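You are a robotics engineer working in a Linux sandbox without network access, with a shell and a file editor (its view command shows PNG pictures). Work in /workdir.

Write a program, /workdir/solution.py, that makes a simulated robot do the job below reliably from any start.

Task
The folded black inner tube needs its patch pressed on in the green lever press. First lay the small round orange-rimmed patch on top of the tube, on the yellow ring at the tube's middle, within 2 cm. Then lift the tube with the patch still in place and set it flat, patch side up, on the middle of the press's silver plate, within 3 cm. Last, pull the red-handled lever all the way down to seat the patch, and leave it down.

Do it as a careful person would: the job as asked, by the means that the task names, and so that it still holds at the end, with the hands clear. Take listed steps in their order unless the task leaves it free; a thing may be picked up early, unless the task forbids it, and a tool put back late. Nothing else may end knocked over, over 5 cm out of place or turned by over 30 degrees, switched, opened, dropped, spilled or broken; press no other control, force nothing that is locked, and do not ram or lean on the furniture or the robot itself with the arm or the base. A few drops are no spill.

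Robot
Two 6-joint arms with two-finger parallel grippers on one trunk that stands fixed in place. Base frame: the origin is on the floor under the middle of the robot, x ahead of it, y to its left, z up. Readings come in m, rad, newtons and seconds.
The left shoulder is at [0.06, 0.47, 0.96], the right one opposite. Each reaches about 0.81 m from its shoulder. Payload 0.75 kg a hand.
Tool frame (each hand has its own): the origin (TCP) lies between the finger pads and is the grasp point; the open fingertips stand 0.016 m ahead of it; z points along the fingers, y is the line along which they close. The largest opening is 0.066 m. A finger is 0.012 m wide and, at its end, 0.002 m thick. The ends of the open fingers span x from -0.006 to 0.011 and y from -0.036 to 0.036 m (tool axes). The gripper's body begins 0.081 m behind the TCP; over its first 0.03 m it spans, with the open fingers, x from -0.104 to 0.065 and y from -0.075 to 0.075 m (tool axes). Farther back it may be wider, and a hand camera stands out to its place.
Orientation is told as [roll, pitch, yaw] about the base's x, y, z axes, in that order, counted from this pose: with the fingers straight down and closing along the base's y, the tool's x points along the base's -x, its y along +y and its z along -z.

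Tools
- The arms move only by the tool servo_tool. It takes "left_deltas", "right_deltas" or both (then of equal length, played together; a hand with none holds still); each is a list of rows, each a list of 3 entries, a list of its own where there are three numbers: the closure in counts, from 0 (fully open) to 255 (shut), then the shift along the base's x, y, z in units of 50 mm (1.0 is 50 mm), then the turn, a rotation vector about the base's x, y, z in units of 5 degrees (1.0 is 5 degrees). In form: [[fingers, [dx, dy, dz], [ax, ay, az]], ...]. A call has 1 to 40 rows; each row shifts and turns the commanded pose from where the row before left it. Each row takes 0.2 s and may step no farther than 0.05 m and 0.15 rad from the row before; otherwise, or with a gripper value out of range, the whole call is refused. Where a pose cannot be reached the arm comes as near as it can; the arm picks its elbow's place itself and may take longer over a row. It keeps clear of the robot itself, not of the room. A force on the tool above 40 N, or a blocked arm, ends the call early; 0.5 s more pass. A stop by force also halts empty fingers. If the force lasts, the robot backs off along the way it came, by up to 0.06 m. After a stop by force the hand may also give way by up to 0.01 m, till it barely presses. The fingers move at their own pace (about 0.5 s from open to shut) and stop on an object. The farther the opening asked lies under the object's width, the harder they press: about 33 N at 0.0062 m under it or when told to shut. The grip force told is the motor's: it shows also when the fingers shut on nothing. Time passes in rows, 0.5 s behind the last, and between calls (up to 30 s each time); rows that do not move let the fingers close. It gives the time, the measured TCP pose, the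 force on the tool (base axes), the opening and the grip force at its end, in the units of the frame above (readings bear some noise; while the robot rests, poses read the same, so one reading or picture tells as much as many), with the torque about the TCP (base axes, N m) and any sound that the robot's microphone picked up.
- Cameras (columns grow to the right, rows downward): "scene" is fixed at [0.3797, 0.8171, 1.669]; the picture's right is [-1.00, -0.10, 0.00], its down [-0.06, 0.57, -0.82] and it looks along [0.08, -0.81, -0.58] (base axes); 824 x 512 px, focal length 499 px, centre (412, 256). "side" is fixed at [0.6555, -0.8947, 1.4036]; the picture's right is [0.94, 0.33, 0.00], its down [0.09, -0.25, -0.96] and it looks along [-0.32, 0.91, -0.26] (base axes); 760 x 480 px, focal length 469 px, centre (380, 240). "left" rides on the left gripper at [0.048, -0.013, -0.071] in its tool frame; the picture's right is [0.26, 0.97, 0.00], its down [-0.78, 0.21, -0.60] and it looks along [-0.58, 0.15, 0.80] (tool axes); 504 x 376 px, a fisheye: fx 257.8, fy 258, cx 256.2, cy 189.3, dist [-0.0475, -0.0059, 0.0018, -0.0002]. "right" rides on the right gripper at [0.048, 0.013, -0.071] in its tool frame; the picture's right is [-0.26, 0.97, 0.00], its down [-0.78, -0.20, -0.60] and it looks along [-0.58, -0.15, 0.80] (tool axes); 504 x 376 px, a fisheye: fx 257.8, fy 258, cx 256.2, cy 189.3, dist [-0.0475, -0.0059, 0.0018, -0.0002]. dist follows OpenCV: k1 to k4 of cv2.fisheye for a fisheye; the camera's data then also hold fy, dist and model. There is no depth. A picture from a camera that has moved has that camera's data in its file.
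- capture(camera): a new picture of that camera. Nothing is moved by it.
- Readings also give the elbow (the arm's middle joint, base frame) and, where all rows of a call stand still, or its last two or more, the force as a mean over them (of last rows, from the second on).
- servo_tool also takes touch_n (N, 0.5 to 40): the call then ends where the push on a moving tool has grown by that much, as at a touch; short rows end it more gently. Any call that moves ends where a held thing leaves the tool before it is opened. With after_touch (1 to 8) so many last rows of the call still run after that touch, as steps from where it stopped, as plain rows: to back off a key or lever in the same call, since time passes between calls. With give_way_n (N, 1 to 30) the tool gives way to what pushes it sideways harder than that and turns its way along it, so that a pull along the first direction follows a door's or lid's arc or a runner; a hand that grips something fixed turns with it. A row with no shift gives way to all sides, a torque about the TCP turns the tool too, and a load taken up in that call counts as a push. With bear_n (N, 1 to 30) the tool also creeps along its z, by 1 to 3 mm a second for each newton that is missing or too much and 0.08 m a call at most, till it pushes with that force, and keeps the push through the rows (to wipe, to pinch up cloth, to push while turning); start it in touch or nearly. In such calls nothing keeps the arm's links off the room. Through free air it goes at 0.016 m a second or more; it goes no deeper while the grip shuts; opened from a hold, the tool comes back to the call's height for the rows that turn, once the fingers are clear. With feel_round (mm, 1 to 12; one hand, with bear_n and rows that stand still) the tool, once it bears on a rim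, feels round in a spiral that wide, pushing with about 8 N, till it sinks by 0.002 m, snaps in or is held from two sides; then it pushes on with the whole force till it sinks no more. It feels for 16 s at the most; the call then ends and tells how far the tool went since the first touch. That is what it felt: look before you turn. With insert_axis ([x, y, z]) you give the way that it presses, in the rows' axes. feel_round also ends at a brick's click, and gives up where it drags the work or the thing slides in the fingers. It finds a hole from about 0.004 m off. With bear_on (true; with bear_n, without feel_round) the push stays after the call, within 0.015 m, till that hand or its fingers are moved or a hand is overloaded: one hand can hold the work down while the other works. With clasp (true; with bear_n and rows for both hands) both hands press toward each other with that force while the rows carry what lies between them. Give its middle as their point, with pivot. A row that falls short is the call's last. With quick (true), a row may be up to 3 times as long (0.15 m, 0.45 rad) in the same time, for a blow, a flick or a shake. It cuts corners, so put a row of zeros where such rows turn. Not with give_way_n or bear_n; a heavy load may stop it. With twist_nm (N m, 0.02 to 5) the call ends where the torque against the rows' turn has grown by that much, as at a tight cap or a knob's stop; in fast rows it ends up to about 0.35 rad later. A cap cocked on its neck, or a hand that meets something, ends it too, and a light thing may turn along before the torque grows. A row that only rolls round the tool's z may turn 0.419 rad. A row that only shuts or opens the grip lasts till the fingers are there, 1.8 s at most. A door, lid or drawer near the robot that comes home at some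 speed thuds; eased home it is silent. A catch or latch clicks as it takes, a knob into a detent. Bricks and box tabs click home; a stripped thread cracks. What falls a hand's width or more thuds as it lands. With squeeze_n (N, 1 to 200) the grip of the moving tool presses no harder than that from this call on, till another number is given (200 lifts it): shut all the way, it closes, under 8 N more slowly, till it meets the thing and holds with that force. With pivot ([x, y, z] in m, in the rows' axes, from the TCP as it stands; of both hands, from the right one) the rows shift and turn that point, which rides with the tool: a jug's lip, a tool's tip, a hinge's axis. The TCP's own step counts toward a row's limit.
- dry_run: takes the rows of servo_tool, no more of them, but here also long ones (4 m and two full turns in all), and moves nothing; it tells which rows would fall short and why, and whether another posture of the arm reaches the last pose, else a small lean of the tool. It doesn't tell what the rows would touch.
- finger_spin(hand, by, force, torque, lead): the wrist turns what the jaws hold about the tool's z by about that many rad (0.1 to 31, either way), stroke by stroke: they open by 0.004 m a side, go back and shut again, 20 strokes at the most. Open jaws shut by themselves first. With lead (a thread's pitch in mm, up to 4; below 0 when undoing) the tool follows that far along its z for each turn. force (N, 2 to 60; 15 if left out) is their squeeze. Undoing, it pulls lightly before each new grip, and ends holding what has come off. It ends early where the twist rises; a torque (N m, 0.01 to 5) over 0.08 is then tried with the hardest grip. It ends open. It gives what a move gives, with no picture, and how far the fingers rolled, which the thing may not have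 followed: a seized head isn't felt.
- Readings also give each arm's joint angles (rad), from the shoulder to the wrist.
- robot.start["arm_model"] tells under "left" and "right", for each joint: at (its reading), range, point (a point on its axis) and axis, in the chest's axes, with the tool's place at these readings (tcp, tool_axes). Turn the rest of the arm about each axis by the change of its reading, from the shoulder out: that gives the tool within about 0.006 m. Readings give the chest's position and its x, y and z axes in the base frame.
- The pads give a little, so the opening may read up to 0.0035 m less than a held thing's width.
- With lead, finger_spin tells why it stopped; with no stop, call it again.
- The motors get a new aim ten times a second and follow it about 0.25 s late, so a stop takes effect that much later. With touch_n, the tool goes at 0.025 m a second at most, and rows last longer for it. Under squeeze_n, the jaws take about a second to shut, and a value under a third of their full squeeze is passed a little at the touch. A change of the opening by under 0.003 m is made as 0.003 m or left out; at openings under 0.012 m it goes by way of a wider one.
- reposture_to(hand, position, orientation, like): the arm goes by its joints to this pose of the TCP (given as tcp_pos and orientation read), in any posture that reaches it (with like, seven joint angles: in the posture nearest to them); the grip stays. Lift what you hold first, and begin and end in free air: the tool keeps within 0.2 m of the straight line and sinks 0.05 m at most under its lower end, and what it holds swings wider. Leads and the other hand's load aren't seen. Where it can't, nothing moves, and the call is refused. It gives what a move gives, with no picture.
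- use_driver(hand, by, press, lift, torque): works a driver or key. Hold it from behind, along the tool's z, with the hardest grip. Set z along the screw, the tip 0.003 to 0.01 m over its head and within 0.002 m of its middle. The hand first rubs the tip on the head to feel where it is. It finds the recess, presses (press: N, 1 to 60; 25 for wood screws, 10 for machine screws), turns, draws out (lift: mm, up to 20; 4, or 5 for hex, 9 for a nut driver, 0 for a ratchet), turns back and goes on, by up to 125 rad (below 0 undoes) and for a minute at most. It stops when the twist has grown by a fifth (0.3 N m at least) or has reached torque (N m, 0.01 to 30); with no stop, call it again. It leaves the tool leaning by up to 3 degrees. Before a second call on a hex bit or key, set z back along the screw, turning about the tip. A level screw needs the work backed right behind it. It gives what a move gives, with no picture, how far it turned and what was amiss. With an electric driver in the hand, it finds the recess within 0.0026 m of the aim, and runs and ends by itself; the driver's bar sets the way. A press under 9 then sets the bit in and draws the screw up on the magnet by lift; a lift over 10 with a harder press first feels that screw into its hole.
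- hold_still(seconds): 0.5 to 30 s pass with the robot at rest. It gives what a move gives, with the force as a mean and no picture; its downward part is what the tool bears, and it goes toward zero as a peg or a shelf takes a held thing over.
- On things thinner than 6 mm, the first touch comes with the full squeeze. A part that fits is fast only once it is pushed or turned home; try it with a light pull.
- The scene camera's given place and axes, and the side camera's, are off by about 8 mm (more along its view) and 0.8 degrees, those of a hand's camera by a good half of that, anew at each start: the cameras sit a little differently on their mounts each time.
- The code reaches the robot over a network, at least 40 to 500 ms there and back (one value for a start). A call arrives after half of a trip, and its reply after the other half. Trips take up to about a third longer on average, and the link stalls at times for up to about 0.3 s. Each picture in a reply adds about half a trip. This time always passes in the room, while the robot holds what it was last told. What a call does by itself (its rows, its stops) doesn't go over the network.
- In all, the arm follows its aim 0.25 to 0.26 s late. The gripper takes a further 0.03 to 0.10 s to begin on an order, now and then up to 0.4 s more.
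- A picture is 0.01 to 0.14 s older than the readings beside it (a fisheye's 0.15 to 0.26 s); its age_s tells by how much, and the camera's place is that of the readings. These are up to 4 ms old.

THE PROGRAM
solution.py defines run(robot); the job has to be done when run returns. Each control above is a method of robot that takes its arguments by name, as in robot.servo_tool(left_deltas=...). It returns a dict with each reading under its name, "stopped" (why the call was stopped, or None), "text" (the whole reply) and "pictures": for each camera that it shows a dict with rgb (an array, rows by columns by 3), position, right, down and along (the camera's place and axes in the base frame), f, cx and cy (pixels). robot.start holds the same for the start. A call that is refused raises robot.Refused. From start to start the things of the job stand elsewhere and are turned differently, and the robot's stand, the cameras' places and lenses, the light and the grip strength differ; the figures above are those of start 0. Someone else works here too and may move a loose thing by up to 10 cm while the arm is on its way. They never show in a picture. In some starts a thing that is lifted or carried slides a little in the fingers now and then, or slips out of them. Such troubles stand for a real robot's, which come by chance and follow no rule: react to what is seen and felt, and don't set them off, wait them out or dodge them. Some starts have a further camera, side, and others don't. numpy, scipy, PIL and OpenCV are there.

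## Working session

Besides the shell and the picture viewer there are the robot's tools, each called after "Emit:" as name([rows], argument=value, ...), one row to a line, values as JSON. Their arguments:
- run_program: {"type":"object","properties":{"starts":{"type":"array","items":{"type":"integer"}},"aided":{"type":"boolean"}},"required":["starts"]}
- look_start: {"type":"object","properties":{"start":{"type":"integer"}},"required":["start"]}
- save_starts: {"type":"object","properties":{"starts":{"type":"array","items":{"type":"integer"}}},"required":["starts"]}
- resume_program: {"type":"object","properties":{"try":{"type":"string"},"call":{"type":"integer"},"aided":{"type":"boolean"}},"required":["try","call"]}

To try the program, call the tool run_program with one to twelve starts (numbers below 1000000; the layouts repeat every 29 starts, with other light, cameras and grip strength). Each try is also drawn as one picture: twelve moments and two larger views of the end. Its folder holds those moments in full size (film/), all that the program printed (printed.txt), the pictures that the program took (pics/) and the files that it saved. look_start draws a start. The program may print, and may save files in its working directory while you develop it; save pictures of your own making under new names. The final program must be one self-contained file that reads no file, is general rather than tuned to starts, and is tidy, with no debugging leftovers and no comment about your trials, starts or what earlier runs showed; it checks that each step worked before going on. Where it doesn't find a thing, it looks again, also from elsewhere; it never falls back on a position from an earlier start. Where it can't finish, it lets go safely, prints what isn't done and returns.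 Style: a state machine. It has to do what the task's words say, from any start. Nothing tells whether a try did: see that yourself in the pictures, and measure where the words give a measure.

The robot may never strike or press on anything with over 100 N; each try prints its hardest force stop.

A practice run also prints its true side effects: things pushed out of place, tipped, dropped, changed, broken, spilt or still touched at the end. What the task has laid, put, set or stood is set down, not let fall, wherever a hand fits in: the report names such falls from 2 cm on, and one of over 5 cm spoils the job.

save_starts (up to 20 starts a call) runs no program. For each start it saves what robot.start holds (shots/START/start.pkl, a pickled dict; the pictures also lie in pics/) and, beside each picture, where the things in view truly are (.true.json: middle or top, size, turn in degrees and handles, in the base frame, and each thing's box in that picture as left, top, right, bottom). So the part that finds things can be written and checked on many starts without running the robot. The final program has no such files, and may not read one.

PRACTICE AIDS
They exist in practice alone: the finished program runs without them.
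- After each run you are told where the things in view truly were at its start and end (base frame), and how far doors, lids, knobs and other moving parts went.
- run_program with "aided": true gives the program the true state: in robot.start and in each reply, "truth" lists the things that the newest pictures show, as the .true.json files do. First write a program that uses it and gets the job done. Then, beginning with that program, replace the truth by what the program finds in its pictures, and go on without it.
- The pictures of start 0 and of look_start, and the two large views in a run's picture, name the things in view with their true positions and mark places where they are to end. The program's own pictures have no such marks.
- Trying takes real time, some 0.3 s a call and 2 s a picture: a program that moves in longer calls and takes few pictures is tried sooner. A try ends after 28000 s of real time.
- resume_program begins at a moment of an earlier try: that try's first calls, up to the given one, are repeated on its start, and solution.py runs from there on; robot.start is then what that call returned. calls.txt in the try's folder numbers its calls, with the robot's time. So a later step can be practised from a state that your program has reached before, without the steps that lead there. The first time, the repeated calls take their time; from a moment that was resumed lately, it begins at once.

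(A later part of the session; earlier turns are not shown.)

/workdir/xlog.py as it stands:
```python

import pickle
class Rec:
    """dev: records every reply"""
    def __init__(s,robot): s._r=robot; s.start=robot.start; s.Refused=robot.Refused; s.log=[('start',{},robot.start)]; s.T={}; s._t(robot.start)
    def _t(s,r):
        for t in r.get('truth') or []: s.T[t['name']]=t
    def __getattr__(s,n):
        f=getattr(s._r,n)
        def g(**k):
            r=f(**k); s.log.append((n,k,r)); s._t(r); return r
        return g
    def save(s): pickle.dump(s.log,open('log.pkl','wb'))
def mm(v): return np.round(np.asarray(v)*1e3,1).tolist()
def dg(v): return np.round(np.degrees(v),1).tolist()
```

```bash
cd /workdir && ls && wc -l src/*.py xlog.py trace.py && cat src/10_head.py src/20_view.py
```

```text
_all.py
a1.py
a2.py
a3.py
calib.py
d1.py
d2.py
d3.py
d4.py
d5.py
d6.py
d7.py
dbg.py
dv.py
e1.py
e2.py
e3.py
e4.py
e5.py
explib.py
lib.py
mk.sh
mont.py
pics
runs
sheet.py
shots
solution.py
src
start0
summ.py
t_plan.py
t_scene.py
trace.py
view
xlog.py
  124 src/10_head.py
  247 src/20_view.py
  202 src/30_things.py
  139 src/40_arm.py
   64 src/45_clear.py
  110 src/50_world.py
  165 src/60_plan.py
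  342 src/70_job.py
   15 xlog.py
   46 trace.py
 1454 total
"""Lay a patch on an inner tube, set the tube in the lever press and pull the lever down.

The fixed cameras tell roughly where things are. Every grasp and every placing is then steered by the
hand's own camera, which is first calibrated against the fingertips that it sees.
"""
from collections import Counter
from dataclasses import dataclass, replace
from functools import cached_property
from itertools import product
from typing import Callable

import cv2
import numpy as np
from scipy.spatial.distance import cdist
from scipy.spatial.transform import Rotation

# ---------------------------------------------------------------- sizes of the things (m, rad)

BENCH_Z = 0.88
BENCH_X, BENCH_Y = (-0.14, 0.26), (-0.42, 0.18)      # in the press's frame: origin on the plate's middle
PLATE_HALF, PLATE_RISE = 0.09, 0.02
HINGE = np.array([0.21, 0.0, 0.12])
HANDLE_UP = np.array([0.01, 0.0, 0.39])
HANDLE_RADIUS, HANDLE_HALF = 0.014, 0.05
LEVER_TRAVEL = np.radians(40)

PATCH_RADIUS, PATCH_RIM_TOP = 0.0217, 0.0006
PATCH_CORE, PATCH_TOP = 0.0155, 0.0013

TUBE_HALF, TUBE_CORNER, TUBE_THICK = np.array([0.1, 0.0425]), 0.03, 0.010
RING_RADIUS = 0.027
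VALVE = np.array([0.08, 0.0, 0.0])                   # in the tube's frame: origin on the ring's middle
VALVE_RADIUS, VALVE_HEIGHT = 0.0037, 0.026

TUB_RADIUS, TUB_HEIGHT = 0.036, 0.09

TIP = np.array([0.0097, 0.0, 0.016])                 # tool frame: between the fingertips' lower corners
FULL_OPENING = 0.066

UP = np.array([0.0, 0.0, 1.0])


# ---------------------------------------------------------------- geometry

def unit(v):
    return v / np.maximum(np.linalg.norm(v, axis=-1, keepdims=True), 1e-12)


def turn(rotvec):
    return Rotation.from_rotvec(rotvec).as_matrix()


def rotvec(rot):
    return Rotation.from_matrix(rot).as_rotvec()


def heading(angle):
    return np.array([np.cos(angle), np.sin(angle), 0.0])


def bearing(v):
    return np.arctan2(v[1], v[0])


def wrap(angle):
    return (angle + np.pi) % (2 * np.pi) - np.pi


def flat(v):
    """Length of a vector's level part."""
    return float(np.hypot(v[0], v[1]))


@dataclass
class Pose:
    pos: np.ndarray
    rot: np.ndarray

    @staticmethod
    def level(pos, yaw=0.0):
        return Pose(np.array(pos, float), turn(yaw * UP))

    @property
    def yaw(self):
        return bearing(self.rot[:, 0])

    @property
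    def normal(self):
        return self.rot[:, 2]

    @property
    def tilt(self):
        return float(np.arccos(np.clip(self.rot[2, 2], -1, 1)))

    def at(self, local):
        return self.pos + np.asarray(local, float) @ self.rot.T

    def local(self, points):
        return (np.asarray(points, float) - self.pos) @ self.rot

    def moved(self, step):
        """Shifted by step[:3] and turned about its own origin by step[3:], both in the base's axes."""
        return Pose(self.pos + step[:3], turn(step[3:]) @ self.rot)

    def plus(self, shift):
        return Pose(self.pos + shift, self.rot)

    def toward(self, other, share):
        return self.moved(share * np.r_[other.pos - self.pos, rotvec(other.rot @ self.rot.T)])

    def swung(self, pivot, spin):
        """Turned by a rotation matrix about a point."""
        return Pose(pivot + spin @ (self.pos - pivot), spin @ self.rot)

    def shifted(self, local, yaw=0.0):
        return Pose(self.at(local), self.rot @ turn(yaw * UP))

    def __matmul__(self, other):
        return Pose(self.at(other.pos), self.rot @ other.rot)

    def inverse(self):
        return Pose(-self.pos @ self.rot, self.rot.T)


# ---------------------------------------------------------------- pictures and pose fitting

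class View:
    """A picture with its camera. `mount` corrects the camera's place; `blind` marks useless pixels."""

    def __init__(self, picture, mount=None):
        self.picture = picture
        self.rgb = np.asarray(picture["rgb"], np.float32)
        axes = np.array([picture["right"], picture["down"], picture["along"]], float).T
        self.camera = Pose(np.array(picture["position"], float), Rotation.from_matrix(axes).as_matrix())
        if mount is not None:
            self.camera = self.camera @ mount
        self.fisheye = picture.get("model") == "fisheye"
        self.blind = np.zeros(self.rgb.shape[:2], np.float32)
        if self.fisheye:
            rows, cols = np.indices(self.blind.shape)
            self.blind[np.hypot(cols - picture["cx"], rows - picture["cy"]) > picture["f"]] = 1

    def project(self, points):
        p, q = self.picture, self.camera.local(points)
        if self.fisheye:
            r = np.maximum(np.hypot(q[..., 0], q[..., 1]), 1e-9)
            angle = np.minimum(np.arctan2(r, q[..., 2]), 1.7)
            k = p["dist"]
            scale = angle * np.polyval([k[3], k[2], k[1], k[0], 1.0], angle ** 2) / r
        else:
            scale = 1 / np.maximum(q[..., 2], 1e-3)
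        return np.stack([p["cx"] + p["f"] * scale * q[..., 0], p["cy"] + p.get("fy", p["f"]) * scale * q[..., 1]], -1)

    def pixels_per_metre(self, point):
        return self.picture["f"] / np.linalg.norm(point - self.camera.pos)

    def onto(self, point, height):
        """Where the line of sight to a point meets a level plane."""
        sight = point - self.camera.pos
        return self.camera.pos + sight * (height - self.camera.pos[2]) / sight[2]

    def facing(self, point):
        """The plane through a point that faces the camera."""
        sight = unit(point - self.camera.pos)
        across = unit(np.cross(self.camera.rot[:, 1], sight))
        return Pose(point, np.c_[across, np.cross(sight, across), sight])

    def hide(self, points, margin=4):
        """Mark what lies behind the hull of these points."""
        hull = cv2.convexHull(np.clip(self.project(points), -2000, 2000).astype(np.int32))
        cv2.fillConvexPoly(self.blind, hull, 1.0)
        cv2.polylines(self.blind, [hull], True, 1.0, 2 * margin)

    @staticmethod
    def sample(image, uv, outside=0.0):
        grid = np.clip(uv, -3000, 3000).astype(np.float32).reshape(len(uv), -1, 2)
        values = cv2.remap(image, grid[..., 0], grid[..., 1], cv2.INTER_LINEAR, borderValue=outside)
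        return values.reshape(uv.shape[:-1])

    def sees(self, uv):
        return self.sample(self.blind, uv, 1.0) < 0.1

    @cached_property
    def shades(self):
        """Pictures in which one colour each stands out, scaled so that a clear edge is worth about 1."""
        r, g, b = cv2.GaussianBlur(self.rgb, (0, 0), 0.6).transpose(2, 0, 1)
        total = r + g + b + 45
        return {
            "light": np.sqrt(total / 3) / 3,
            "orange": (r - g) / 55,
            "yellow": (g - b - np.abs(r - g)) / 45,
            "brass": 5 * (r - b) / total,
            "red": 4 * (r - np.maximum(g, b)) / total,
            "blue": 8 * (b - np.maximum(r, g)) / total,
            "green": 25 * (2 * g - r - b) / total,
        }

    def plan(self, shade, plane, reach, cell):
        """One shade as seen from above a plane: the cells' places in that plane, values and validity."""
        steps = np.arange(-reach, reach + cell / 2, cell)
        x, y = np.meshgrid(steps, steps, indexing="ij")
        places = np.stack([x, y, np.zeros_like(x)], -1)
        uv = self.project(plane.at(places))
        return places, self.sample(self.shades[shade], uv), self.sees(uv).astype(np.float32)


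@dataclass
class Edge:
    """Points of an outline in a thing's frame. `kind` tells how the shade behaves across it:
    "high" or "low" inside, "any" for a step either way, or "line" for a thin bright line."""
    name: str
    points: np.ndarray
    along: np.ndarray
    outward: np.ndarray
    shade: str
    kind: str
    weight: float = 1.0


def circle(name, radius, z, shade, kind, count=48, weight=1.0):
    angles = np.linspace(0, 2 * np.pi, count, endpoint=False)
    outward = np.stack([np.cos(angles), np.sin(angles), np.zeros(count)], -1)
    return Edge(name, radius * outward + z * UP, np.cross(UP, outward), outward, shade, kind, weight)


def segment(name, a, b, outward, shade, kind, count, weight=1.0):
    a, b = np.asarray(a, float), np.asarray(b, float)
    points = a + ((np.arange(count) + 0.5) / count)[:, None] * (b - a)
    return Edge(name, points, np.tile(unit(b - a), (count, 1)), np.tile(outward, (count, 1)), shade, kind, weight)


def polygon(name, corners, shade, kind, spacing, weight=1.0):
    """The sides of a level polygon whose corners run anticlockwise."""
    corners = np.c_[corners, np.zeros(len(corners))]
    sides = [segment(name, a, b, np.cross(unit(b - a), UP), shade, kind, max(1, round(flat(b - a) / spacing)))
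             for a, b in zip(corners, np.roll(corners, -1, 0))]
    return Edge(name, *(np.vstack([getattr(s, part) for s in sides]) for part in ("points", "along", "outward")),
                shade, kind, weight)


def with_wall(edge, eye, depth):
    """The silhouette of a slab: its lower edge wherever the side wall faces the eye."""
    facing = np.sum((eye - edge.points) * edge.outward, -1) > 0
    return replace(edge, points=edge.points - depth * facing[:, None] * UP)


def cylinder(name, foot, height, radius, eye, shade, count):
    """The silhouette of a cylinder that stands on `foot` along z."""
    toward = unit((eye - foot) * [1, 1, 0])
    side = np.cross(UP, toward)
    edges = [segment(name, foot + s * radius * side + 0.1 * height * UP, foot + s * radius * side + 0.9 * height * UP,
                     s * side, shade, "high", count) for s in (-1, 1)]
    angles = np.linspace(-0.6, 0.6, count // 2)[:, None]
    for z, way in ((0.0, -UP), (height, UP)):
        face_shows = (eye - foot - z * UP) @ way > 0
        radial = (np.cos(angles) * toward + np.sin(angles) * side) * (-1 if face_shows else 1)
        edges.append(Edge(name, foot + z * UP + radius * radial, np.cross(UP, radial), np.tile(way, (len(radial), 1)),
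                          shade, "high"))
    return edges


def trace(view, pose, edge, reach):
    """Seek an edge across its expected place: pixels, normals, offsets, and which were visible and found."""
    uv = view.project(pose.at(edge.points))
    along = unit(view.project(pose.at(edge.points + 1e-4 * edge.along)) - uv)
    normal = np.stack([-along[:, 1], along[:, 0]], -1)
    normal *= np.sign(np.sum(normal * (view.project(pose.at(edge.points + 1e-4 * edge.outward)) - uv), -1))[:, None]
    gap = 4
    if edge.kind == "line":
        gap = int(np.clip(0.006 * view.pixels_per_metre(pose.pos), 4, 14))
    steps = 0.5 * np.arange(-int(2 * reach) - gap, int(2 * reach) + gap + 1)
    probe = uv[:, None] + steps[:, None] * normal[:, None]
    profile = np.mean([view.sample(view.shades[edge.shade], probe + s * along[:, None]) for s in (-1, 0, 1)], 0)
    profile = cv2.GaussianBlur(profile, (0, 0), gap / 4, sigmaY=0.01)
    before, here, after = profile[:, :-2 * gap], profile[:, gap:-gap], profile[:, 2 * gap:]
    response = {"high": before - after, "low": after - before, "any": np.abs(after - before),
                "line": here - (before + after) / 2}[edge.kind]
    clear = view.sees(probe)
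    clear = clear[:, :-2 * gap] & clear[:, 2 * gap:]
    steps = steps[gap:-gap]
    liking = response * clear * (1 - 0.4 * (steps / reach) ** 2)
    rows, best = np.arange(len(uv)), np.clip(liking.argmax(1), 1, len(steps) - 2)
    left, peak, right = (response[rows, best + i] for i in (-1, 0, 1))
    offset = steps[best] + 0.5 * np.clip(0.5 * (right - left) / np.maximum(2 * peak - left - right, 1e-6), -1, 1)
    visible = clear[:, len(steps) // 2]
    return uv, normal, offset, visible, visible & clear[rows, best] & (peak > 0.18)


@dataclass
class Fit:
    pose: Pose
    shown: dict       # share of each named outline that is in view
    found: dict       # share of each named outline that lies on an edge in the picture

    def share(self, name):
        """How much of the part in view agrees with the picture."""
        return self.found[name] / max(self.shown[name], 0.15)


def fit_pose(view, start, model, slack, reaches):
    """Move a model's outlines onto the picture's edges. `slack` is the likely error of the start's six values."""
    pose = start
    prior = np.diag(1 / np.square(slack))
    for reach in reaches:
        edges = model(pose.local(view.camera.pos))
        traces = [trace(view, pose, edge, reach) for edge in edges]
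        uv, normal, offset, _, found = (np.concatenate(part) for part in zip(*traces))
        points = np.vstack([edge.points for edge in edges])
        weights = found * np.concatenate([np.full(len(edge.points), edge.weight) for edge in edges])
        target = np.sum(uv * normal, -1) + offset

        def miss(trial):
            return target - np.sum(view.project(trial.at(points)) * normal, -1)

        for scale in (reach, reach / 2, reach / 4, reach / 4):
            error = miss(pose)
            slope = np.stack([(error - miss(pose.moved(1e-5 * axis))) / 1e-5 for axis in np.eye(6)], -1)
            trust = weights / (1 + (error / scale) ** 2) ** 2 / max(1.0, reach / 3) ** 2
            back = np.r_[start.pos - pose.pos, rotvec(start.rot @ pose.rot.T)]
            pose = pose.moved(np.linalg.solve(slope.T @ (trust[:, None] * slope) + prior,
                                              slope.T @ (trust * error) + prior @ back))
    close = max(1.6, 0.001 * view.pixels_per_metre(pose.pos))
    shown, agreed = {}, {}
    for edge in model(pose.local(view.camera.pos)):
        _, _, offset, visible, found = trace(view, pose, edge, 2 * close + 1)
        shown.setdefault(edge.name, []).extend(visible)
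        agreed.setdefault(edge.name, []).extend(found & (np.abs(offset) < close))
    return Fit(pose, {k: np.mean(v) for k, v in shown.items()}, {k: np.mean(v) for k, v in agreed.items()})


def band_mean(values, valid, cell, inner, outer):
    """Round each cell of a plan, the mean over a ring-shaped band, and the share of it that is valid."""
    n = int(np.ceil(outer / cell))
    distance = cell * np.hypot(*np.meshgrid(np.arange(-n, n + 1), np.arange(-n, n + 1)))
    kernel = ((distance >= inner) & (distance <= outer)).astype(np.float32)
    kernel /= kernel.sum()
    share = cv2.filter2D(valid, -1, kernel, borderType=cv2.BORDER_CONSTANT)
    return cv2.filter2D(values * valid, -1, kernel, borderType=cv2.BORDER_CONSTANT) / np.maximum(share, 0.35), share


def peaks(places, score, reach, window, least):
    """The places of a plan's local maxima within `reach`, best first."""
    tops = (score >= cv2.dilate(score, np.ones((window, window)))) & (score > least)
    tops &= np.abs(places).max(-1) <= reach
    return places[tops][np.argsort(-score[tops])]


def ring_places(view, shade, plane, reach, inner, outer, count):
    """The places in a plane that look most like a ring of this shade and about this size."""
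    cell = 0.002
    places, values, valid = view.plan(shade, plane, reach + 1.6 * outer, cell)
    values = np.clip(values, -0.3, 1.0)
    score = np.zeros_like(values)
    for k in (0.8, 1.0, 1.25):
        ring, share = band_mean(values, valid, cell, k * inner, k * outer)
        core, _ = band_mean(values, valid, cell, 0, 0.75 * k * inner)
        around, _ = band_mean(values, valid, cell, 1.2 * k * outer, 1.5 * k * outer)
        score = np.maximum(score, (ring - np.maximum(core, around)) * (share > 0.3))
    return peaks(places, score, reach, 15, 0.04)[:count]


def blob_places(view, shade, plane, reach, count):
    """The places in a plane behind which a spot of this shade, some centimetres wide, shows."""
    cell = 0.004
    places, values, valid = view.plan(shade, plane, reach + 0.1, cell)
    values = np.clip(values, 0, 1)
    core, share = band_mean(values, valid, cell, 0, 0.03)
    around, _ = band_mean(values, valid, cell, 0.08, 0.1)
    return peaks(places, (core - 2 * around) * (share > 0.5), reach, 25, 0.15)[:count]
```

```bash
cd /workdir && cat src/30_things.py
```

```text
# ---------------------------------------------------------------- finding the things

def patch_model(eye):
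    rim = with_wall(circle("rim", PATCH_RADIUS, PATCH_RIM_TOP, "orange", "high"), eye, PATCH_RIM_TOP)
    return [rim, circle("core", PATCH_CORE, PATCH_TOP, "light", "low", 32)]


def tube_corners():
    quarters = [(TUBE_HALF - TUBE_CORNER) * signs + TUBE_CORNER * heading(np.radians(90 * i + angle))[:2]
                for i, signs in enumerate([(1, 1), (-1, 1), (-1, -1), (1, -1)]) for angle in (0, 30, 60, 90)]
    return np.array(quarters)


TUBE_OUTLINE = polygon("outline", tube_corners(), "light", "low", 0.007, 0.4)


def tube_model(eye):
    return [with_wall(TUBE_OUTLINE, eye, TUBE_THICK), circle("ring", RING_RADIUS, 0.0, "yellow", "line"),
            *cylinder("valve", VALVE, VALVE_HEIGHT, VALVE_RADIUS, eye, "brass", 8)]


def plate_model(eye):
    corners = PLATE_HALF * np.array([[1, 1], [-1, 1], [-1, -1], [1, -1]])
    return [polygon("bright", corners, "light", "any", 0.009), polygon("grey", corners, "green", "low", 0.009, 0.4)]


def lever_turn(angle):
    return turn([0.0, -angle, 0.0])


def handle_at(angle):
    """The handle's middle and its direction away from the hinge, in the press's frame."""
    arm = lever_turn(angle) @ (HANDLE_UP - HINGE)
    return HINGE + arm, unit(arm)


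def handle_model(eye):
    """The red handle: origin in its middle, z away from the hinge."""
    return cylinder("handle", -HANDLE_HALF * UP, 2 * HANDLE_HALF, HANDLE_RADIUS, eye, "red", 14)


def finger_model(opening):
    """The outlines of both fingertips, in the tool's frame."""
    edges = []
    for side in (-1, 1):
        y = side * opening / 2
        lower, upper = TIP + [0, y, 0], np.array([-0.0004, y, TIP[2]])
        edges += [segment("tips", lower, upper, UP, "light", "low", 10),
                  segment("backs", lower, [0.0115, y + side * 0.009, 0.002], [1, side, 0], "light", "low", 14, 0.5),
                  segment("fronts", upper, [-0.008, y + side * 0.0025, 0.002], [-1, -side, 0], "light", "low", 14, 0.3)]
    return lambda eye: edges


def finger_hulls(opening):
    """Corners that enclose each finger, in the tool's frame."""
    corners = np.array([[0.0097, 0, 0.016], [-0.0004, 0, 0.016], [0.0115, 0.009, 0.002], [-0.008, 0, 0.002],
                        [0.016, 0.030, -0.028], [0.018, 0.045, -0.04], [-0.026, 0, -0.03], [-0.04, 0, -0.06],
                        [-0.04, 0.04, -0.06], [0.016, 0.04, -0.06]])
    return [(corners + [0, opening / 2, 0]) * [1, side, 1] for side in (-1, 1)]


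def fingertip_offset(view, tool, opening):
    """Where the fingers are seen, as a pose near `tool`; None if they do not stand out."""
    model = finger_model(opening)
    edges = model(None)
    points, outward = (np.vstack([getattr(edge, part) for edge in edges]) for part in ("points", "outward"))
    steps = np.arange(-0.012, 0.0121, 0.0015)
    shifts = np.stack(np.meshgrid(steps, steps, steps[::2]), -1).reshape(-1, 1, 3)
    inside, outside = (view.sample(view.shades["light"], view.project(tool.at(points + shifts + d * unit(outward))))
                       for d in (-0.0012, 0.0012))
    start = tool.shifted(shifts[np.clip(outside - inside, -1, 0.8).mean(1).argmax(), 0])
    fit = fit_pose(view, start, model, [0.01] * 3 + [0.002] * 3, (6, 4, 3, 3))
    return fit.pose if min(fit.found["tips"], fit.found["backs"]) > 0.75 else None


def slack_for(view):
    """How far a level thing may seem to be off: a fixed camera is true, a hand's camera leans with the arm."""
    if view.fisheye:
        return [0.03, 0.03, 0.02, 0.06, 0.06, 0.3]
    return [0.03, 0.03, 0.0005, 0.005, 0.005, 0.3]


def reaches_for(view, pose, error):
    first = np.clip(error * view.pixels_per_metre(pose.pos), 3, 24)
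    return [max(first * share, 2.5) for share in (1, 0.8, 0.5, 0.3, 0.15, 0.1)]


def find_patch(view, guess, reach):
    """The pose of the patch's underside near `guess`, or None."""
    best, best_score = None, 0.0
    for place in ring_places(view, "orange", guess, reach, PATCH_CORE, PATCH_RADIUS, 3):
        start = guess.shifted(place)
        fit = fit_pose(view, start, patch_model, slack_for(view)[:5] + [1e-4], reaches_for(view, start, 0.006))
        score = fit.found["rim"] + fit.found["core"]
        if (min(fit.share("rim"), fit.share("core")) > 0.6 and score > max(best_score, 0.9)
                and abs(guess.local(fit.pose.pos)[2]) < 0.06):
            best, best_score = fit.pose, score
    return best


def tube_yaw(view, middle):
    """The way from a ring at `middle` to the valve, judged by the dark outline and the brass stem."""
    outline = TUBE_OUTLINE
    yaws = np.linspace(0, np.pi, 36, endpoint=False)
    contrast = []
    for yaw in yaws:
        pose = middle.shifted([0, 0, 0], yaw)
        inner, outer = (view.project(pose.at(outline.points + d * outline.outward)) for d in (-0.012, 0.014))
        step = view.sample(view.shades["light"], outer) - view.sample(view.shades["light"], inner)
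        contrast.append(np.mean(np.clip(step, -0.5, 0.8) * view.sees(inner) * view.sees(outer)))
    return yaws[np.argmax(contrast)]


def find_tube(view, guess, reach):
    """The pose of the tube's top near `guess`, with x toward the valve, or None."""
    starts = [guess]
    for place in ring_places(view, "yellow", guess, reach, RING_RADIUS - 0.004, RING_RADIUS + 0.004, 3):
        yaw = tube_yaw(view, guess.shifted(place))
        starts += [guess.shifted(place, yaw), guess.shifted(place, yaw + np.pi)]
    best, best_score = None, 0.0
    for start in starts:
        fit = fit_pose(view, start, tube_model, slack_for(view), reaches_for(view, start, 0.012))
        score = fit.found["outline"] + fit.found["ring"] + 0.3 * fit.found["valve"]
        score += 0.05 * np.cos(fit.pose.yaw - guess.yaw)
        if (fit.share("outline") > 0.5 and fit.share("ring") > 0.45 and score > max(best_score, 0.75)
                and abs(guess.local(fit.pose.pos)[2]) < 0.06):
            best, best_score = fit.pose, score
    return best


def find_plate(view, guess, reach, swing=0.1):
    """The pose of the plate's top within `reach` and `swing` of `guess`, or None."""
    steps = np.arange(-reach, reach + 0.001, 0.008)
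    shifts = np.stack(np.meshgrid(steps, steps, [0.0]), -1).reshape(-1, 1, 3)
    scored = []
    for yaw in np.arange(-swing, swing + 0.01, 0.1):
        pose = guess.shifted([0, 0, 0], yaw)
        score = 0.0
        for edge in plate_model(pose.local(view.camera.pos)):
            inner, outer = (view.project(pose.at(edge.points + shifts + d * edge.outward)) for d in (-0.007, 0.007))
            step = view.sample(view.shades[edge.shade], outer) - view.sample(view.shades[edge.shade], inner)
            step = np.abs(step) if edge.kind == "any" else step
            score = score + np.mean(np.clip(step, -0.3, 0.6) * view.sees(inner) * view.sees(outer), 1)
        scored.append((score.max(), pose.shifted(shifts[score.argmax(), 0])))
    best, best_score = None, 0.0
    for _, start in sorted(scored, key=lambda entry: -entry[0])[:2]:
        fit = fit_pose(view, start, plate_model, slack_for(view), reaches_for(view, start, 0.012))
        score = fit.found["bright"] + fit.found["grey"]
        if fit.share("bright") + fit.share("grey") > 1.0 and score > max(best_score, 0.6):
            best, best_score = fit.pose, score
    return best


def handle_pose(press, angle):
    middle, direction = handle_at(angle)
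    return press @ Pose(middle, np.c_[np.cross([0, 1, 0], direction), [0, 1, 0], direction])


def find_handle(view, guess, reach):
    """The pose of the red handle near `guess`, or None."""
    facing = view.facing(guess.pos)
    for place in blob_places(view, "red", facing, reach, 3):
        start = Pose(facing.at(place), guess.rot)
        fit = fit_pose(view, start, handle_model, [0.02] * 3 + [0.06] * 3, reaches_for(view, start, 0.02))
        if fit.found["handle"] > 0.55:
            return fit.pose
    return None


def shows_handle(view, press, angle, reach):
    """Whether something red shows where the handle would be with the lever at this angle."""
    return len(blob_places(view, "red", view.facing(handle_pose(press, angle).pos), reach, 1)) > 0


def lever_angle(view, press):
    """How far down the lever is, roughly, by where along its arc the most red shows. None if none does."""
    angles = np.linspace(0, LEVER_TRAVEL, 9)
    steps = np.arange(-0.03, 0.031, 0.005)
    window = np.stack(np.meshgrid(steps, steps, [0.0]), -1).reshape(-1, 3)
    reds = [np.mean(view.sample(view.shades["red"], view.project(view.facing(handle_pose(press, angle).pos).at(window))) > 0.6)
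            for angle in angles]
    return angles[np.argmax(reds)] if max(reds) > 0.1 else None


def find_press(view):
    """The press's frame, sought before the robot: a raised red handle with the plate beneath it. None if not seen."""
    area = Pose.level([0.55, 0.1, BENCH_Z + PLATE_RISE])
    beneath_red = blob_places(view, "red", area.plus(HANDLE_UP[2] * UP), 0.45, 5)
    guesses = [(area.shifted(place - [HANDLE_UP[0], 0, 0]), 0.04) for place in beneath_red] + [(area, 0.3)]
    for guess, reach in guesses:
        plate = find_plate(view, guess, reach, 0.6)
        if plate is not None and shows_handle(view, plate, 0.0, 0.05):
            return plate
    return None


def find_tub(view, guess, reach):
    """The foot of the blue-lidded tub near `guess`, or None."""
    band = guess.plus((TUB_HEIGHT - 0.012) * UP)
    return next((guess.shifted(place) for place in blob_places(view, "blue", band, reach, 1)), None)
```

```bash
cd /workdir && cat src/40_arm.py src/45_clear.py src/50_world.py
```

```text
# ---------------------------------------------------------------- the arms

FINGERS_DOWN = np.diag([-1.0, 1.0, -1.0])
SHOULDER_SLACK = 0.033       # rad that the shoulder's command turns, on reversing, before the joint follows


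class Stopped(Exception):
    """The robot ended a move early."""


def grip_rotation(azimuth, tilt):
    """Fingers that close level, pointing toward `azimuth` and `tilt` away from straight down."""
    return turn(azimuth * UP) @ turn([0.0, -tilt, 0.0]) @ FINGERS_DOWN


def tool_at(tip, rot):
    return Pose(tip - rot @ TIP, rot)


def between(path, stride, swing):
    """Poses along straight lines through a path, at most `stride` and `swing` apart, without the first."""
    poses = []
    for a, b in zip(path, path[1:]):
        length, angle = np.linalg.norm(b.pos - a.pos), np.linalg.norm(rotvec(b.rot @ a.rot.T))
        count = int(np.ceil(max(length / stride, angle / swing, 1)))
        poses += [a.toward(b, i / count) for i in range(1, count + 1)]
    return poses


class Arm:
    """One arm with its hand camera. `pose` is the tool's pose as read, put right by what the camera last saw.
    All moves are steps from that pose, since the soft joints never quite reach their command."""

    def __init__(self, robot, side):
        self.robot, self.side = robot, side
        self.grip, self.slack = 0, SHOULDER_SLACK / 2
        self.mount, self.error = None, Pose.level([0, 0, 0])
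        self.read(robot.start)
        self.home = self.pose
        model = robot.start["arm_model"][side]
        shoulder, elbow, wrist = (np.array(model["point"][i]) for i in (1, 3, 5))
        self.shoulder = shoulder + robot.start["chest position"]
        self.span = np.linalg.norm(elbow - shoulder) + np.linalg.norm(wrist - elbow)
        self.hand_length = np.linalg.norm(model["tcp"] - wrist)
        if side in robot.start["pictures"]:
            self.calibrate(robot.start["pictures"][side])

    def read(self, reply):
        rot = Rotation.from_euler("xyz", reply[self.side + "_orientation"]).as_matrix() @ FINGERS_DOWN
        self.reading = Pose(np.array(reply[self.side + "_tcp_pos"]), rot)
        self.opening = reply[self.side + "_gripper_width"]
        self.force = np.array(reply[self.side + "_force"])
        self.stopped = reply["stopped"]

    @property
    def pose(self):
        return self.reading @ self.error

    def wrist(self, pose):
        return pose.pos - self.hand_length * pose.normal

    def stretch(self, pose):
        """The share of its full span that the arm needs for a tool pose."""
        return np.linalg.norm(self.wrist(pose) - self.shoulder) / self.span

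    def shoulder_angle(self, pose):
        """How far the upper arm points above the level."""
        return np.arcsin(unit(self.wrist(pose) - self.shoulder)[2]) + np.arccos(min(self.stretch(pose), 1.0))

    def outward(self, pose):
        return heading(bearing(self.wrist(pose) - self.shoulder))

    def elbow(self, pose):
        angle = self.shoulder_angle(pose)
        return self.shoulder + self.span / 2 * (np.cos(angle) * self.outward(pose) + np.sin(angle) * UP)

    def play(self, poses, **options):
        """Command one tool pose a row and then rest for a row; False if the robot stopped it."""
        aims = [self.reading] + [pose @ self.error.inverse() for pose in poses]
        rows = [[self.grip, ((b.pos - a.pos) / 0.05).tolist(), (np.degrees(rotvec(b.rot @ a.rot.T)) / 5).tolist()]
                for a, b in zip(aims, aims[1:] + aims[-1:])]
        for first in range(0, len(rows), 40):
            self.read(self.robot.servo_tool(**{self.side + "_deltas": rows[first:first + 40]}, **options))
            if self.stopped:
                self.slack = SHOULDER_SLACK / 2
                return False
        return True

    def follow(self, path, speed):
        """Pass through tool poses at `speed` (m/s), taking up the shoulder's slack wherever it reverses."""
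        poses, slack, angle = [], self.slack, self.shoulder_angle(self.pose)
        for pose in between([self.pose, *path], 0.2 * speed, min(1.5 * speed, 0.11)):
            change = self.shoulder_angle(pose) - angle
            if abs(change) > 0.006:
                slack, angle = SHOULDER_SLACK * (change > 0), angle + change
            poses.append(pose.swung(self.shoulder, turn((slack - self.slack) * np.cross(self.outward(pose), UP))))
        if not self.play(poses):
            raise Stopped(self.stopped)
        short = self.shoulder_angle(path[-1]) - self.shoulder_angle(self.pose)
        self.slack = np.clip(slack + short, 0, SHOULDER_SLACK)

    def go(self, *path, speed=0.11, within=None):
        """Follow a path; with `within`, make up what the soft joints leave to the last pose."""
        self.follow(path, speed)
        for _ in range(2):
            if within is not None and np.linalg.norm(path[-1].pos - self.pose.pos) > within:
                self.follow(path[-1:], speed)

    def set_opening(self, opening, **options):
        self.grip = int(round(255 * (1 - opening / FULL_OPENING)))
        self.play([], **options)

    def calibrate(self, picture):
        """Set the camera's true place on the hand from where it sees the fingertips."""
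        view = View(picture)
        seen = fingertip_offset(view, self.reading, self.opening)
        if seen is not None:
            self.mount = view.camera.inverse() @ self.reading @ seen.inverse() @ view.camera

    def look(self):
        picture = self.robot.capture(camera=self.side)["pictures"][self.side]
        if self.mount is None and self.opening > 0.045:
            self.calibrate(picture)
        view = View(picture, self.mount)
        view.camera = self.pose @ self.reading.inverse() @ view.camera
        for hull in finger_hulls(self.opening):
            view.hide(self.pose.at(hull), 4 if self.mount else 20)
        return view

    def align(self, view, seen, height):
        """Put the tool's pose and the view right, so that a seen thing lies level at `height`. Returns its pose."""
        upright = seen.swung(self.wrist(self.pose), turn(unit(np.cross(seen.normal, UP)) * seen.tilt))
        upright.pos[2] = height
        correction = upright @ seen.inverse()
        self.error = self.reading.inverse() @ correction @ self.pose
        view.camera = correction @ view.camera
        return upright


# ---------------------------------------------------------------- clearance: everything as balls (x, y, z, radius)

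def balls_along(a, b, radius):
    a, b = np.asarray(a, float), np.asarray(b, float)
    count = int(np.ceil(np.linalg.norm(b - a) / radius)) + 1
    return np.c_[np.linspace(a, b, count), np.full(count, radius)]


def balls_round(middle, radius, thickness, count):
    ring = [middle + (radius - thickness) * heading(angle) for angle in np.linspace(0, 2 * np.pi, count, endpoint=False)]
    return np.c_[ring, np.full(count, thickness)]


def placed(pose, balls):
    return np.c_[pose.at(balls[:, :3]), balls[:, 3]]


def gap(some, others):
    """The least distance between two sets of balls."""
    if len(some) == 0 or len(others) == 0:
        return 1.0
    return float(np.min(cdist(some[:, :3], others[:, :3]) - some[:, 3:] - others[:, 3]))


def press_balls(press, angle=0.0, handle=True):
    """The press with its lever `angle` down from the top, and the lamp pole on the bench."""
    lowered = np.vstack([balls_along([0, 0, 0], [-0.2, 0, 0], 0.02), balls_along([-0.21, 0, 0], [-0.21, 0, -0.09], 0.013),
                         balls_round(np.array([-0.21, 0, -0.103]), 0.056, 0.011, 20),
                         balls_round(np.array([-0.21, 0, -0.103]), 0.035, 0.012, 8)])
    parts = [placed(Pose(HINGE, lever_turn(angle - LEVER_TRAVEL)), lowered)]
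    middle, direction = handle_at(angle)
    if handle:
        parts.append(balls_along(HINGE, middle + (HANDLE_HALF - 0.01) * direction, 0.017))
    parts += [balls_along([0.21, y, 0.0], [0.21, y, 0.08], 0.04) for y in (-0.015, 0.015)]
    parts.append(balls_along([0.24, -0.32, 0.0], [0.24, -0.32, 0.5], 0.02))
    return placed(press, np.vstack(parts))


def tub_balls(tub):
    return placed(tub, np.vstack([balls_round(z * UP, TUB_RADIUS + 0.002, 0.016, 10) for z in (0.012, 0.033, 0.055, 0.077)]))


def plate_balls(press):
    corners = (PLATE_HALF - 0.01) * np.array([[1, 1, 0], [-1, 1, 0], [-1, -1, 0], [1, -1, 0]]) - 0.01 * UP
    return placed(press, np.vstack([balls_along(a, b, 0.01) for a, b in zip(corners, np.roll(corners, -1, 0))]))


def finger_balls(opening):
    """Both fingers, in the tool's frame."""
    one = np.array([[0.006, 0.002, 0.012, 0.004], [0.004, 0.004, 0.004, 0.007], [0.001, 0.008, -0.008, 0.011],
                    [-0.001, 0.013, -0.022, 0.015], [-0.003, 0.02, -0.04, 0.021], [-0.003, 0.015, -0.062, 0.021]])
    one[:, 1] += opening / 2
    return np.vstack([one, one * [1, -1, 1, 1]])


TUBE_RIM = np.c_[TUBE_OUTLINE.points - 0.005 * (TUBE_OUTLINE.outward + UP), np.full(len(TUBE_OUTLINE.points), 0.005)]
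VALVE_BALLS = balls_along(VALVE, VALVE + 0.022 * UP, 0.005)
HAND_BALLS = np.vstack([
    balls_along([0.005, -0.06, -0.092], [0.005, 0.06, -0.092], 0.024),         # the fingers' rail
    balls_along([0.0, 0.0, -0.11], [0.0, 0.0, -0.2], 0.038),                   # motors and wrist
    [[-0.085, 0.0, -0.113, 0.032], [-0.05, 0.0, -0.112, 0.026]],               # the housing on top
    balls_along([0.048, -0.013, -0.08], [0.048, 0.013, -0.08], 0.017)])        # the camera beneath


# ---------------------------------------------------------------- what is known of the bench

@dataclass(eq=False)
class Thing:
    name: str
    find: Callable
    rise: float                  # of its origin over what it stands on
    pose: Pose = None            # None while it is not found
    seen_by: Arm = None          # the hand that last saw it there


@dataclass(eq=False)
class Load(Thing):
    """A thing that is carried, and how it is held."""
    rim: np.ndarray = None       # balls along its edge, in its own frame
    grip: np.ndarray = None      # where the fingertips go, in its own frame
    ahead: float = 0.0           # and how far past that place they go
    bear: float = 0.0            # how far the command goes below it, so that both fingertips touch down
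    opening: float = 0.0
    widths: tuple = ()           # openings that mean a sound hold
    squeeze: float = 200.0
    tilt: float = 0.0            # the hand's best lean
    relay_cost: float = 0.0      # of setting it down on the way, in the planner's terms
    tolerance: float = 0.0       # how far off its goal it may be seen to lie

    def grasp(self, pose, rot):
        """The tool pose that holds it as it lies at `pose`."""
        return tool_at(pose.at(self.grip) + self.ahead * heading(bearing(rot[:, 2])), rot)


class World:
    def __init__(self):
        self.press = Thing("press", find_plate, PLATE_RISE)
        self.tub = Thing("tub", find_tub, 0.0)
        self.patch = Load("patch", find_patch, 0.0, rim=balls_round(0.003 * UP, PATCH_RADIUS, 0.003, 16),
                          grip=np.zeros(3), bear=0.004, opening=0.058, widths=(0.036, 0.047), squeeze=8.0,
                          tilt=np.radians(20), relay_cost=0.35, tolerance=0.015)
        self.tube = Load("tube", find_tube, TUBE_THICK, rim=TUBE_RIM, grip=VALVE + 0.003 * UP, ahead=0.003,
                         opening=0.03, widths=(0.003, 0.012), tilt=np.radians(38), relay_cost=0.8, tolerance=0.024)
        self.lever = 0.0

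    def on_bench(self, point, margin=0.0):
        x, y, _ = self.press.pose.local(point)
        return BENCH_X[0] + margin < x < BENCH_X[1] - margin and BENCH_Y[0] + margin < y < BENCH_Y[1] - margin

    def on_tube(self, point):
        return self.tube.pose is not None and np.all(np.abs(self.tube.pose.local(point)[:2]) < TUBE_HALF)

    def height(self, thing, point):
        """The height of a thing's origin when it lies at a place."""
        if thing is self.patch and self.on_tube(point):
            return self.tube.pose.pos[2]
        on_plate = isinstance(thing, Load) and np.all(np.abs(self.press.pose.local(point)[:2]) < PLATE_HALF)
        return BENCH_Z + PLATE_RISE * on_plate + thing.rise

    def base(self, load):
        """The thing on whose middle a load belongs."""
        return self.tube if load is self.patch else self.press

    def goal(self, load):
        return self.base(load).pose.pos + load.rise * UP

    def in_place(self, load):
        return load.seen_by is not None and flat(load.pose.pos - self.goal(load)) < load.tolerance

    def missing(self):
        return [thing for thing in (self.press, self.tube, self.patch) if thing.pose is None]

    def put(self, thing, pose, seen_by=None):
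        """Note a thing's new pose, or None if it is lost. A patch on the tube goes along with it."""
        patch = self.patch
        if thing is self.tube and patch.pose is not None and self.on_tube(patch.pose.pos):
            patch.pose = pose and pose @ thing.pose.inverse() @ patch.pose
            patch.seen_by = patch.seen_by if seen_by else None
        thing.pose, thing.seen_by = pose, seen_by

    def sight(self, thing, view, arm=None, align=False):
        """Seek a thing in a view, near its last place or else all over the bench; True if it is there."""
        if thing.pose is not None:
            seen = thing.find(view, thing.pose, 0.06 if thing is self.press else 0.14)
        else:
            middle = self.press.pose.at([np.mean(BENCH_X), np.mean(BENCH_Y), thing.rise - PLATE_RISE])
            seen = thing.find(view, Pose.level(middle, self.press.pose.yaw), 0.33)
        if seen is None or not self.on_bench(seen.pos, -0.04):
            return False
        height = self.height(thing, seen.pos)
        if align:
            seen = arm.align(view, seen, height)
        self.put(thing, Pose.level(view.onto(seen.pos, height), seen.yaw), arm)
        return True

    def observe(self, view, arm, held=None):
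        """Note all that a hand's view shows, and put the hand's pose right by it. Returns the things seen."""
        seen = []
        for thing in (self.tube, self.press, self.patch, self.tub):
            if thing is not held and self.sight(thing, view, arm, align=not seen and thing is not self.tub):
                seen.append(thing)
        return seen

    def obstacles(self, load=None, wary=1.0, handle=True):
        """What a hand with this load keeps clear of, as pairs of balls and the margin to them."""
        tall = [press_balls(self.press.pose, self.lever, handle)]
        low = [plate_balls(self.press.pose)]
        if self.tub.pose is not None:
            tall.append(tub_balls(self.tub.pose))
        if self.tube.pose is not None and load is not self.tube:
            low.append(placed(self.tube.pose, np.vstack([TUBE_RIM, VALVE_BALLS])))
        return [(np.vstack(tall), 0.04 * wary), (np.vstack(low), 0.015 * wary)]
```

```bash
cd /workdir && cat src/60_plan.py
```

```text
# ---------------------------------------------------------------- planning: costs are 0 when easy and 1 at a limit

TILTS = np.radians([15, 22, 30, 38, 44, 50, 55])
SWERVES = np.radians(np.arange(-75, 76, 15))         # of the fingers from the arm's own direction
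HOVER = 0.05                                         # stand-off from a grasp
CARRY_GAP = 0.017                                    # between a carried thing and what it passes over
WORST_COST = 4.0


def ramp(value, easy, limit):
    return max(0.0, (value - easy) / (limit - easy)) ** 3


def crowding(balls, obstacles):
    """The cost of passing so close to the obstacles; what lies lower than all of the balls does not count."""
    floor = np.min(balls[:, 2] - balls[:, 3]) + 0.004
    return sum(ramp(gap(balls, group[group[:, 2] + group[:, 3] > floor]), margin, 0.0) for group, margin in obstacles)


def hand_body(opening):
    return np.vstack([HAND_BALLS, finger_balls(opening)])


def strain(arm, tool, body, obstacles):
    """The cost of a tool pose: reach, a nearly straight wrist, and clearance of the forearm and of `body`."""
    stretch = arm.stretch(tool)
    if stretch > 1.0:
        return ramp(stretch, 0.9, 0.995)
    elbow, wrist = arm.elbow(tool), arm.wrist(tool)
    bend = np.arccos(np.clip(unit(wrist - elbow) @ tool.normal, -1, 1))
    balls = np.vstack([placed(tool, body), balls_along(elbow, wrist, 0.035)])
    return (ramp(stretch, 0.9, 0.995) + ramp(stretch, 0.45, 0.25) + 0.4 * ramp(bend, 0.4, 0.0)
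            + crowding(balls, obstacles))


def stand_off(tool, distance):
    """A tool pose drawn back and up from a grasp."""
    return tool.plus(distance * unit(UP - 2 * tool.normal))


def route(world, arm, start, end, body, obstacles, hold=None, bound=np.inf):
    """The cheapest way between two tool poses, if it costs less than `bound`: its cost and its path.
    With a load in `hold` it stays low and over the bench."""
    best = [end]
    rises = (0.0, 0.06, 0.12) if hold is None else (0.0,)
    for back, rise, shares in product((0.0, 0.03, 0.06, 0.1, 0.16), rises, ((0.5,), (0.15, 0.85), (0.3,), (0.75,))):
        detour = rise * UP - back * world.press.pose.rot[:, 0]
        path = [start.toward(end, share).plus(detour) for share in shares] + [end]
        cost = 0.5 * np.linalg.norm(detour)
        for pose in between([start, *path], 0.025, 0.15):
            cost += 0.25 * strain(arm, pose, body, obstacles)
            cost += 0.1 * (hold is not None and not world.on_bench((pose @ hold).pos, 0.015))
            if cost >= bound:
                break
        else:
            bound, best = cost, path
    return bound, best


def vantages(world, arm, place):
    """Tool poses from which a hand's camera sees a place, best first."""
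    body, obstacles = hand_body(FULL_OPENING), world.obstacles(wary=2.0)
    options = []
    for swerve in np.radians([0, -25, 25, 50]):
        azimuth = bearing(place - arm.shoulder) + swerve
        tools = {back: tool_at(place + 0.11 * UP - back * heading(azimuth), grip_rotation(azimuth, np.radians(30)))
                 for back in (0.08, 0.12, 0.16, 0.2, 0.25)}
        options.append(min(((strain(arm, tool, body, obstacles) + back + 0.05 * abs(swerve), tool)
                            for back, tool in tools.items()), key=lambda option: option[0]))
    return [tool for cost, tool in sorted(options, key=lambda option: option[0]) if cost < 1.2]


def standing_cost(arm, tool, body, obstacles):
    """The cost of coming in to a tool pose, and of leaving it."""
    cost = strain(arm, tool, body, obstacles)
    return cost if cost > 1 else max(cost, strain(arm, stand_off(tool, HOVER), body, obstacles))


def laden_body(load, hold):
    return np.vstack([hand_body(load.opening), placed(hold, load.rim)])


@dataclass
class Carry:
    cost: float
    arm: Arm = None
    rot: np.ndarray = None       # of the hand as it takes the load
    end: Pose = None             # of the load
    path: list = None            # of the tool, as far as over the end
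    relay: bool = False          # whether it ends on the bench, to be taken on from there


def carry_height(world, load):
    return max(world.goal(load)[2], world.height(load, load.pose.pos)) + CARRY_GAP


def plan_placing(world, arm, load, tool, hold, place, bound=np.inf):
    """The best way to a place for a load that a hand, lifted to `tool`, has in `hold`."""
    body, obstacles = laden_body(load, hold), world.obstacles(load)
    ends = []
    for swerve in SWERVES:
        swing = wrap(bearing(place - arm.shoulder) + swerve - bearing(tool.normal))
        end = Pose.level(place, (tool @ hold).yaw + swing)
        cost = standing_cost(arm, end @ hold.inverse(), body, obstacles)
        if cost < 1:
            ends.append((cost + 0.04 * swerve ** 2 + 0.02 * swing ** 2, end))
    best = Carry(bound)
    for cost, end in sorted(ends, key=lambda option: option[0]):
        if cost < best.cost:
            over = end.plus((carry_height(world, load) - place[2]) * UP) @ hold.inverse()
            way, path = route(world, arm, tool, over, body, obstacles, hold, best.cost - cost)
            if way < best.cost - cost:
                best = Carry(cost + way, arm, tool.rot, end, path)
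    return best


def plan_leg(world, arm, load, source, place, bound):
    """The best way, cheaper than `bound`, for one arm to take a load from a pose to a place."""
    body, obstacles = hand_body(load.opening), world.obstacles(load)
    picks = []
    for tilt, swerve in product(TILTS, SWERVES):
        tool = load.grasp(source, grip_rotation(bearing(source.at(load.grip) - arm.shoulder) + swerve, tilt))
        cost = standing_cost(arm, tool, body, obstacles)
        if cost < 1:
            comfort = 0.04 * swerve ** 2 + 0.5 * (tilt - load.tilt) ** 2 + ramp(tilt, np.radians(40), np.radians(60))
            picks.append((cost + comfort, tool))
    best, lift = Carry(bound), (carry_height(world, load) - source.pos[2]) * UP
    for cost, tool in sorted(picks, key=lambda pick: pick[0]):
        if cost < best.cost:
            leg = plan_placing(world, arm, load, tool.plus(lift), tool.inverse() @ source, place, best.cost - cost)
            if leg.arm:
                best = replace(leg, cost=cost + leg.cost)
    return best


def relay_places(world, arms, load, count):
    """Free places on the bench that lie within easy reach of all these arms."""
    obstacles = world.obstacles(load, wary=2.0)
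    options = []
    for x, y in product(np.arange(*BENCH_X, 0.015), np.arange(*BENCH_Y, 0.015)):
        pose = Pose.level(world.press.pose.at([x, y, load.rise - PLATE_RISE]), load.pose.yaw)
        distance = flat(pose.pos - load.pose.pos)
        if world.on_bench(pose.pos, 0.035) and distance > 0.03 and world.height(load, pose.pos) < pose.pos[2] + 0.005:
            reach = sum(ramp(flat(pose.at(load.grip) - arm.shoulder), 0.6, 0.76) for arm in arms)
            options.append((reach + crowding(placed(pose, load.rim), obstacles) + distance, pose.pos))
    return [place for _, place in sorted(options, key=lambda option: option[0])[:count]]


def plan_carry(world, arms, load):
    """The next carry on a load's way to its goal: straight there, or to where another grasp can take it on."""
    def direct(source, bound):
        legs = [plan_leg(world, arm, load, source, world.goal(load), bound) for arm in arms]
        return min(legs, key=lambda leg: leg.cost)

    best = direct(load.pose, WORST_COST)
    if best.cost > 2 * load.relay_cost:
        for place, arm in product(relay_places(world, arms, load, 5), arms):
            first = plan_leg(world, arm, load, load.pose, place, best.cost - load.relay_cost)
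            if first.arm:
                second = direct(first.end, best.cost - load.relay_cost - first.cost)
                if second.arm:
                    best = replace(first, cost=first.cost + load.relay_cost + second.cost, relay=True)
    return best if best.arm else None
```

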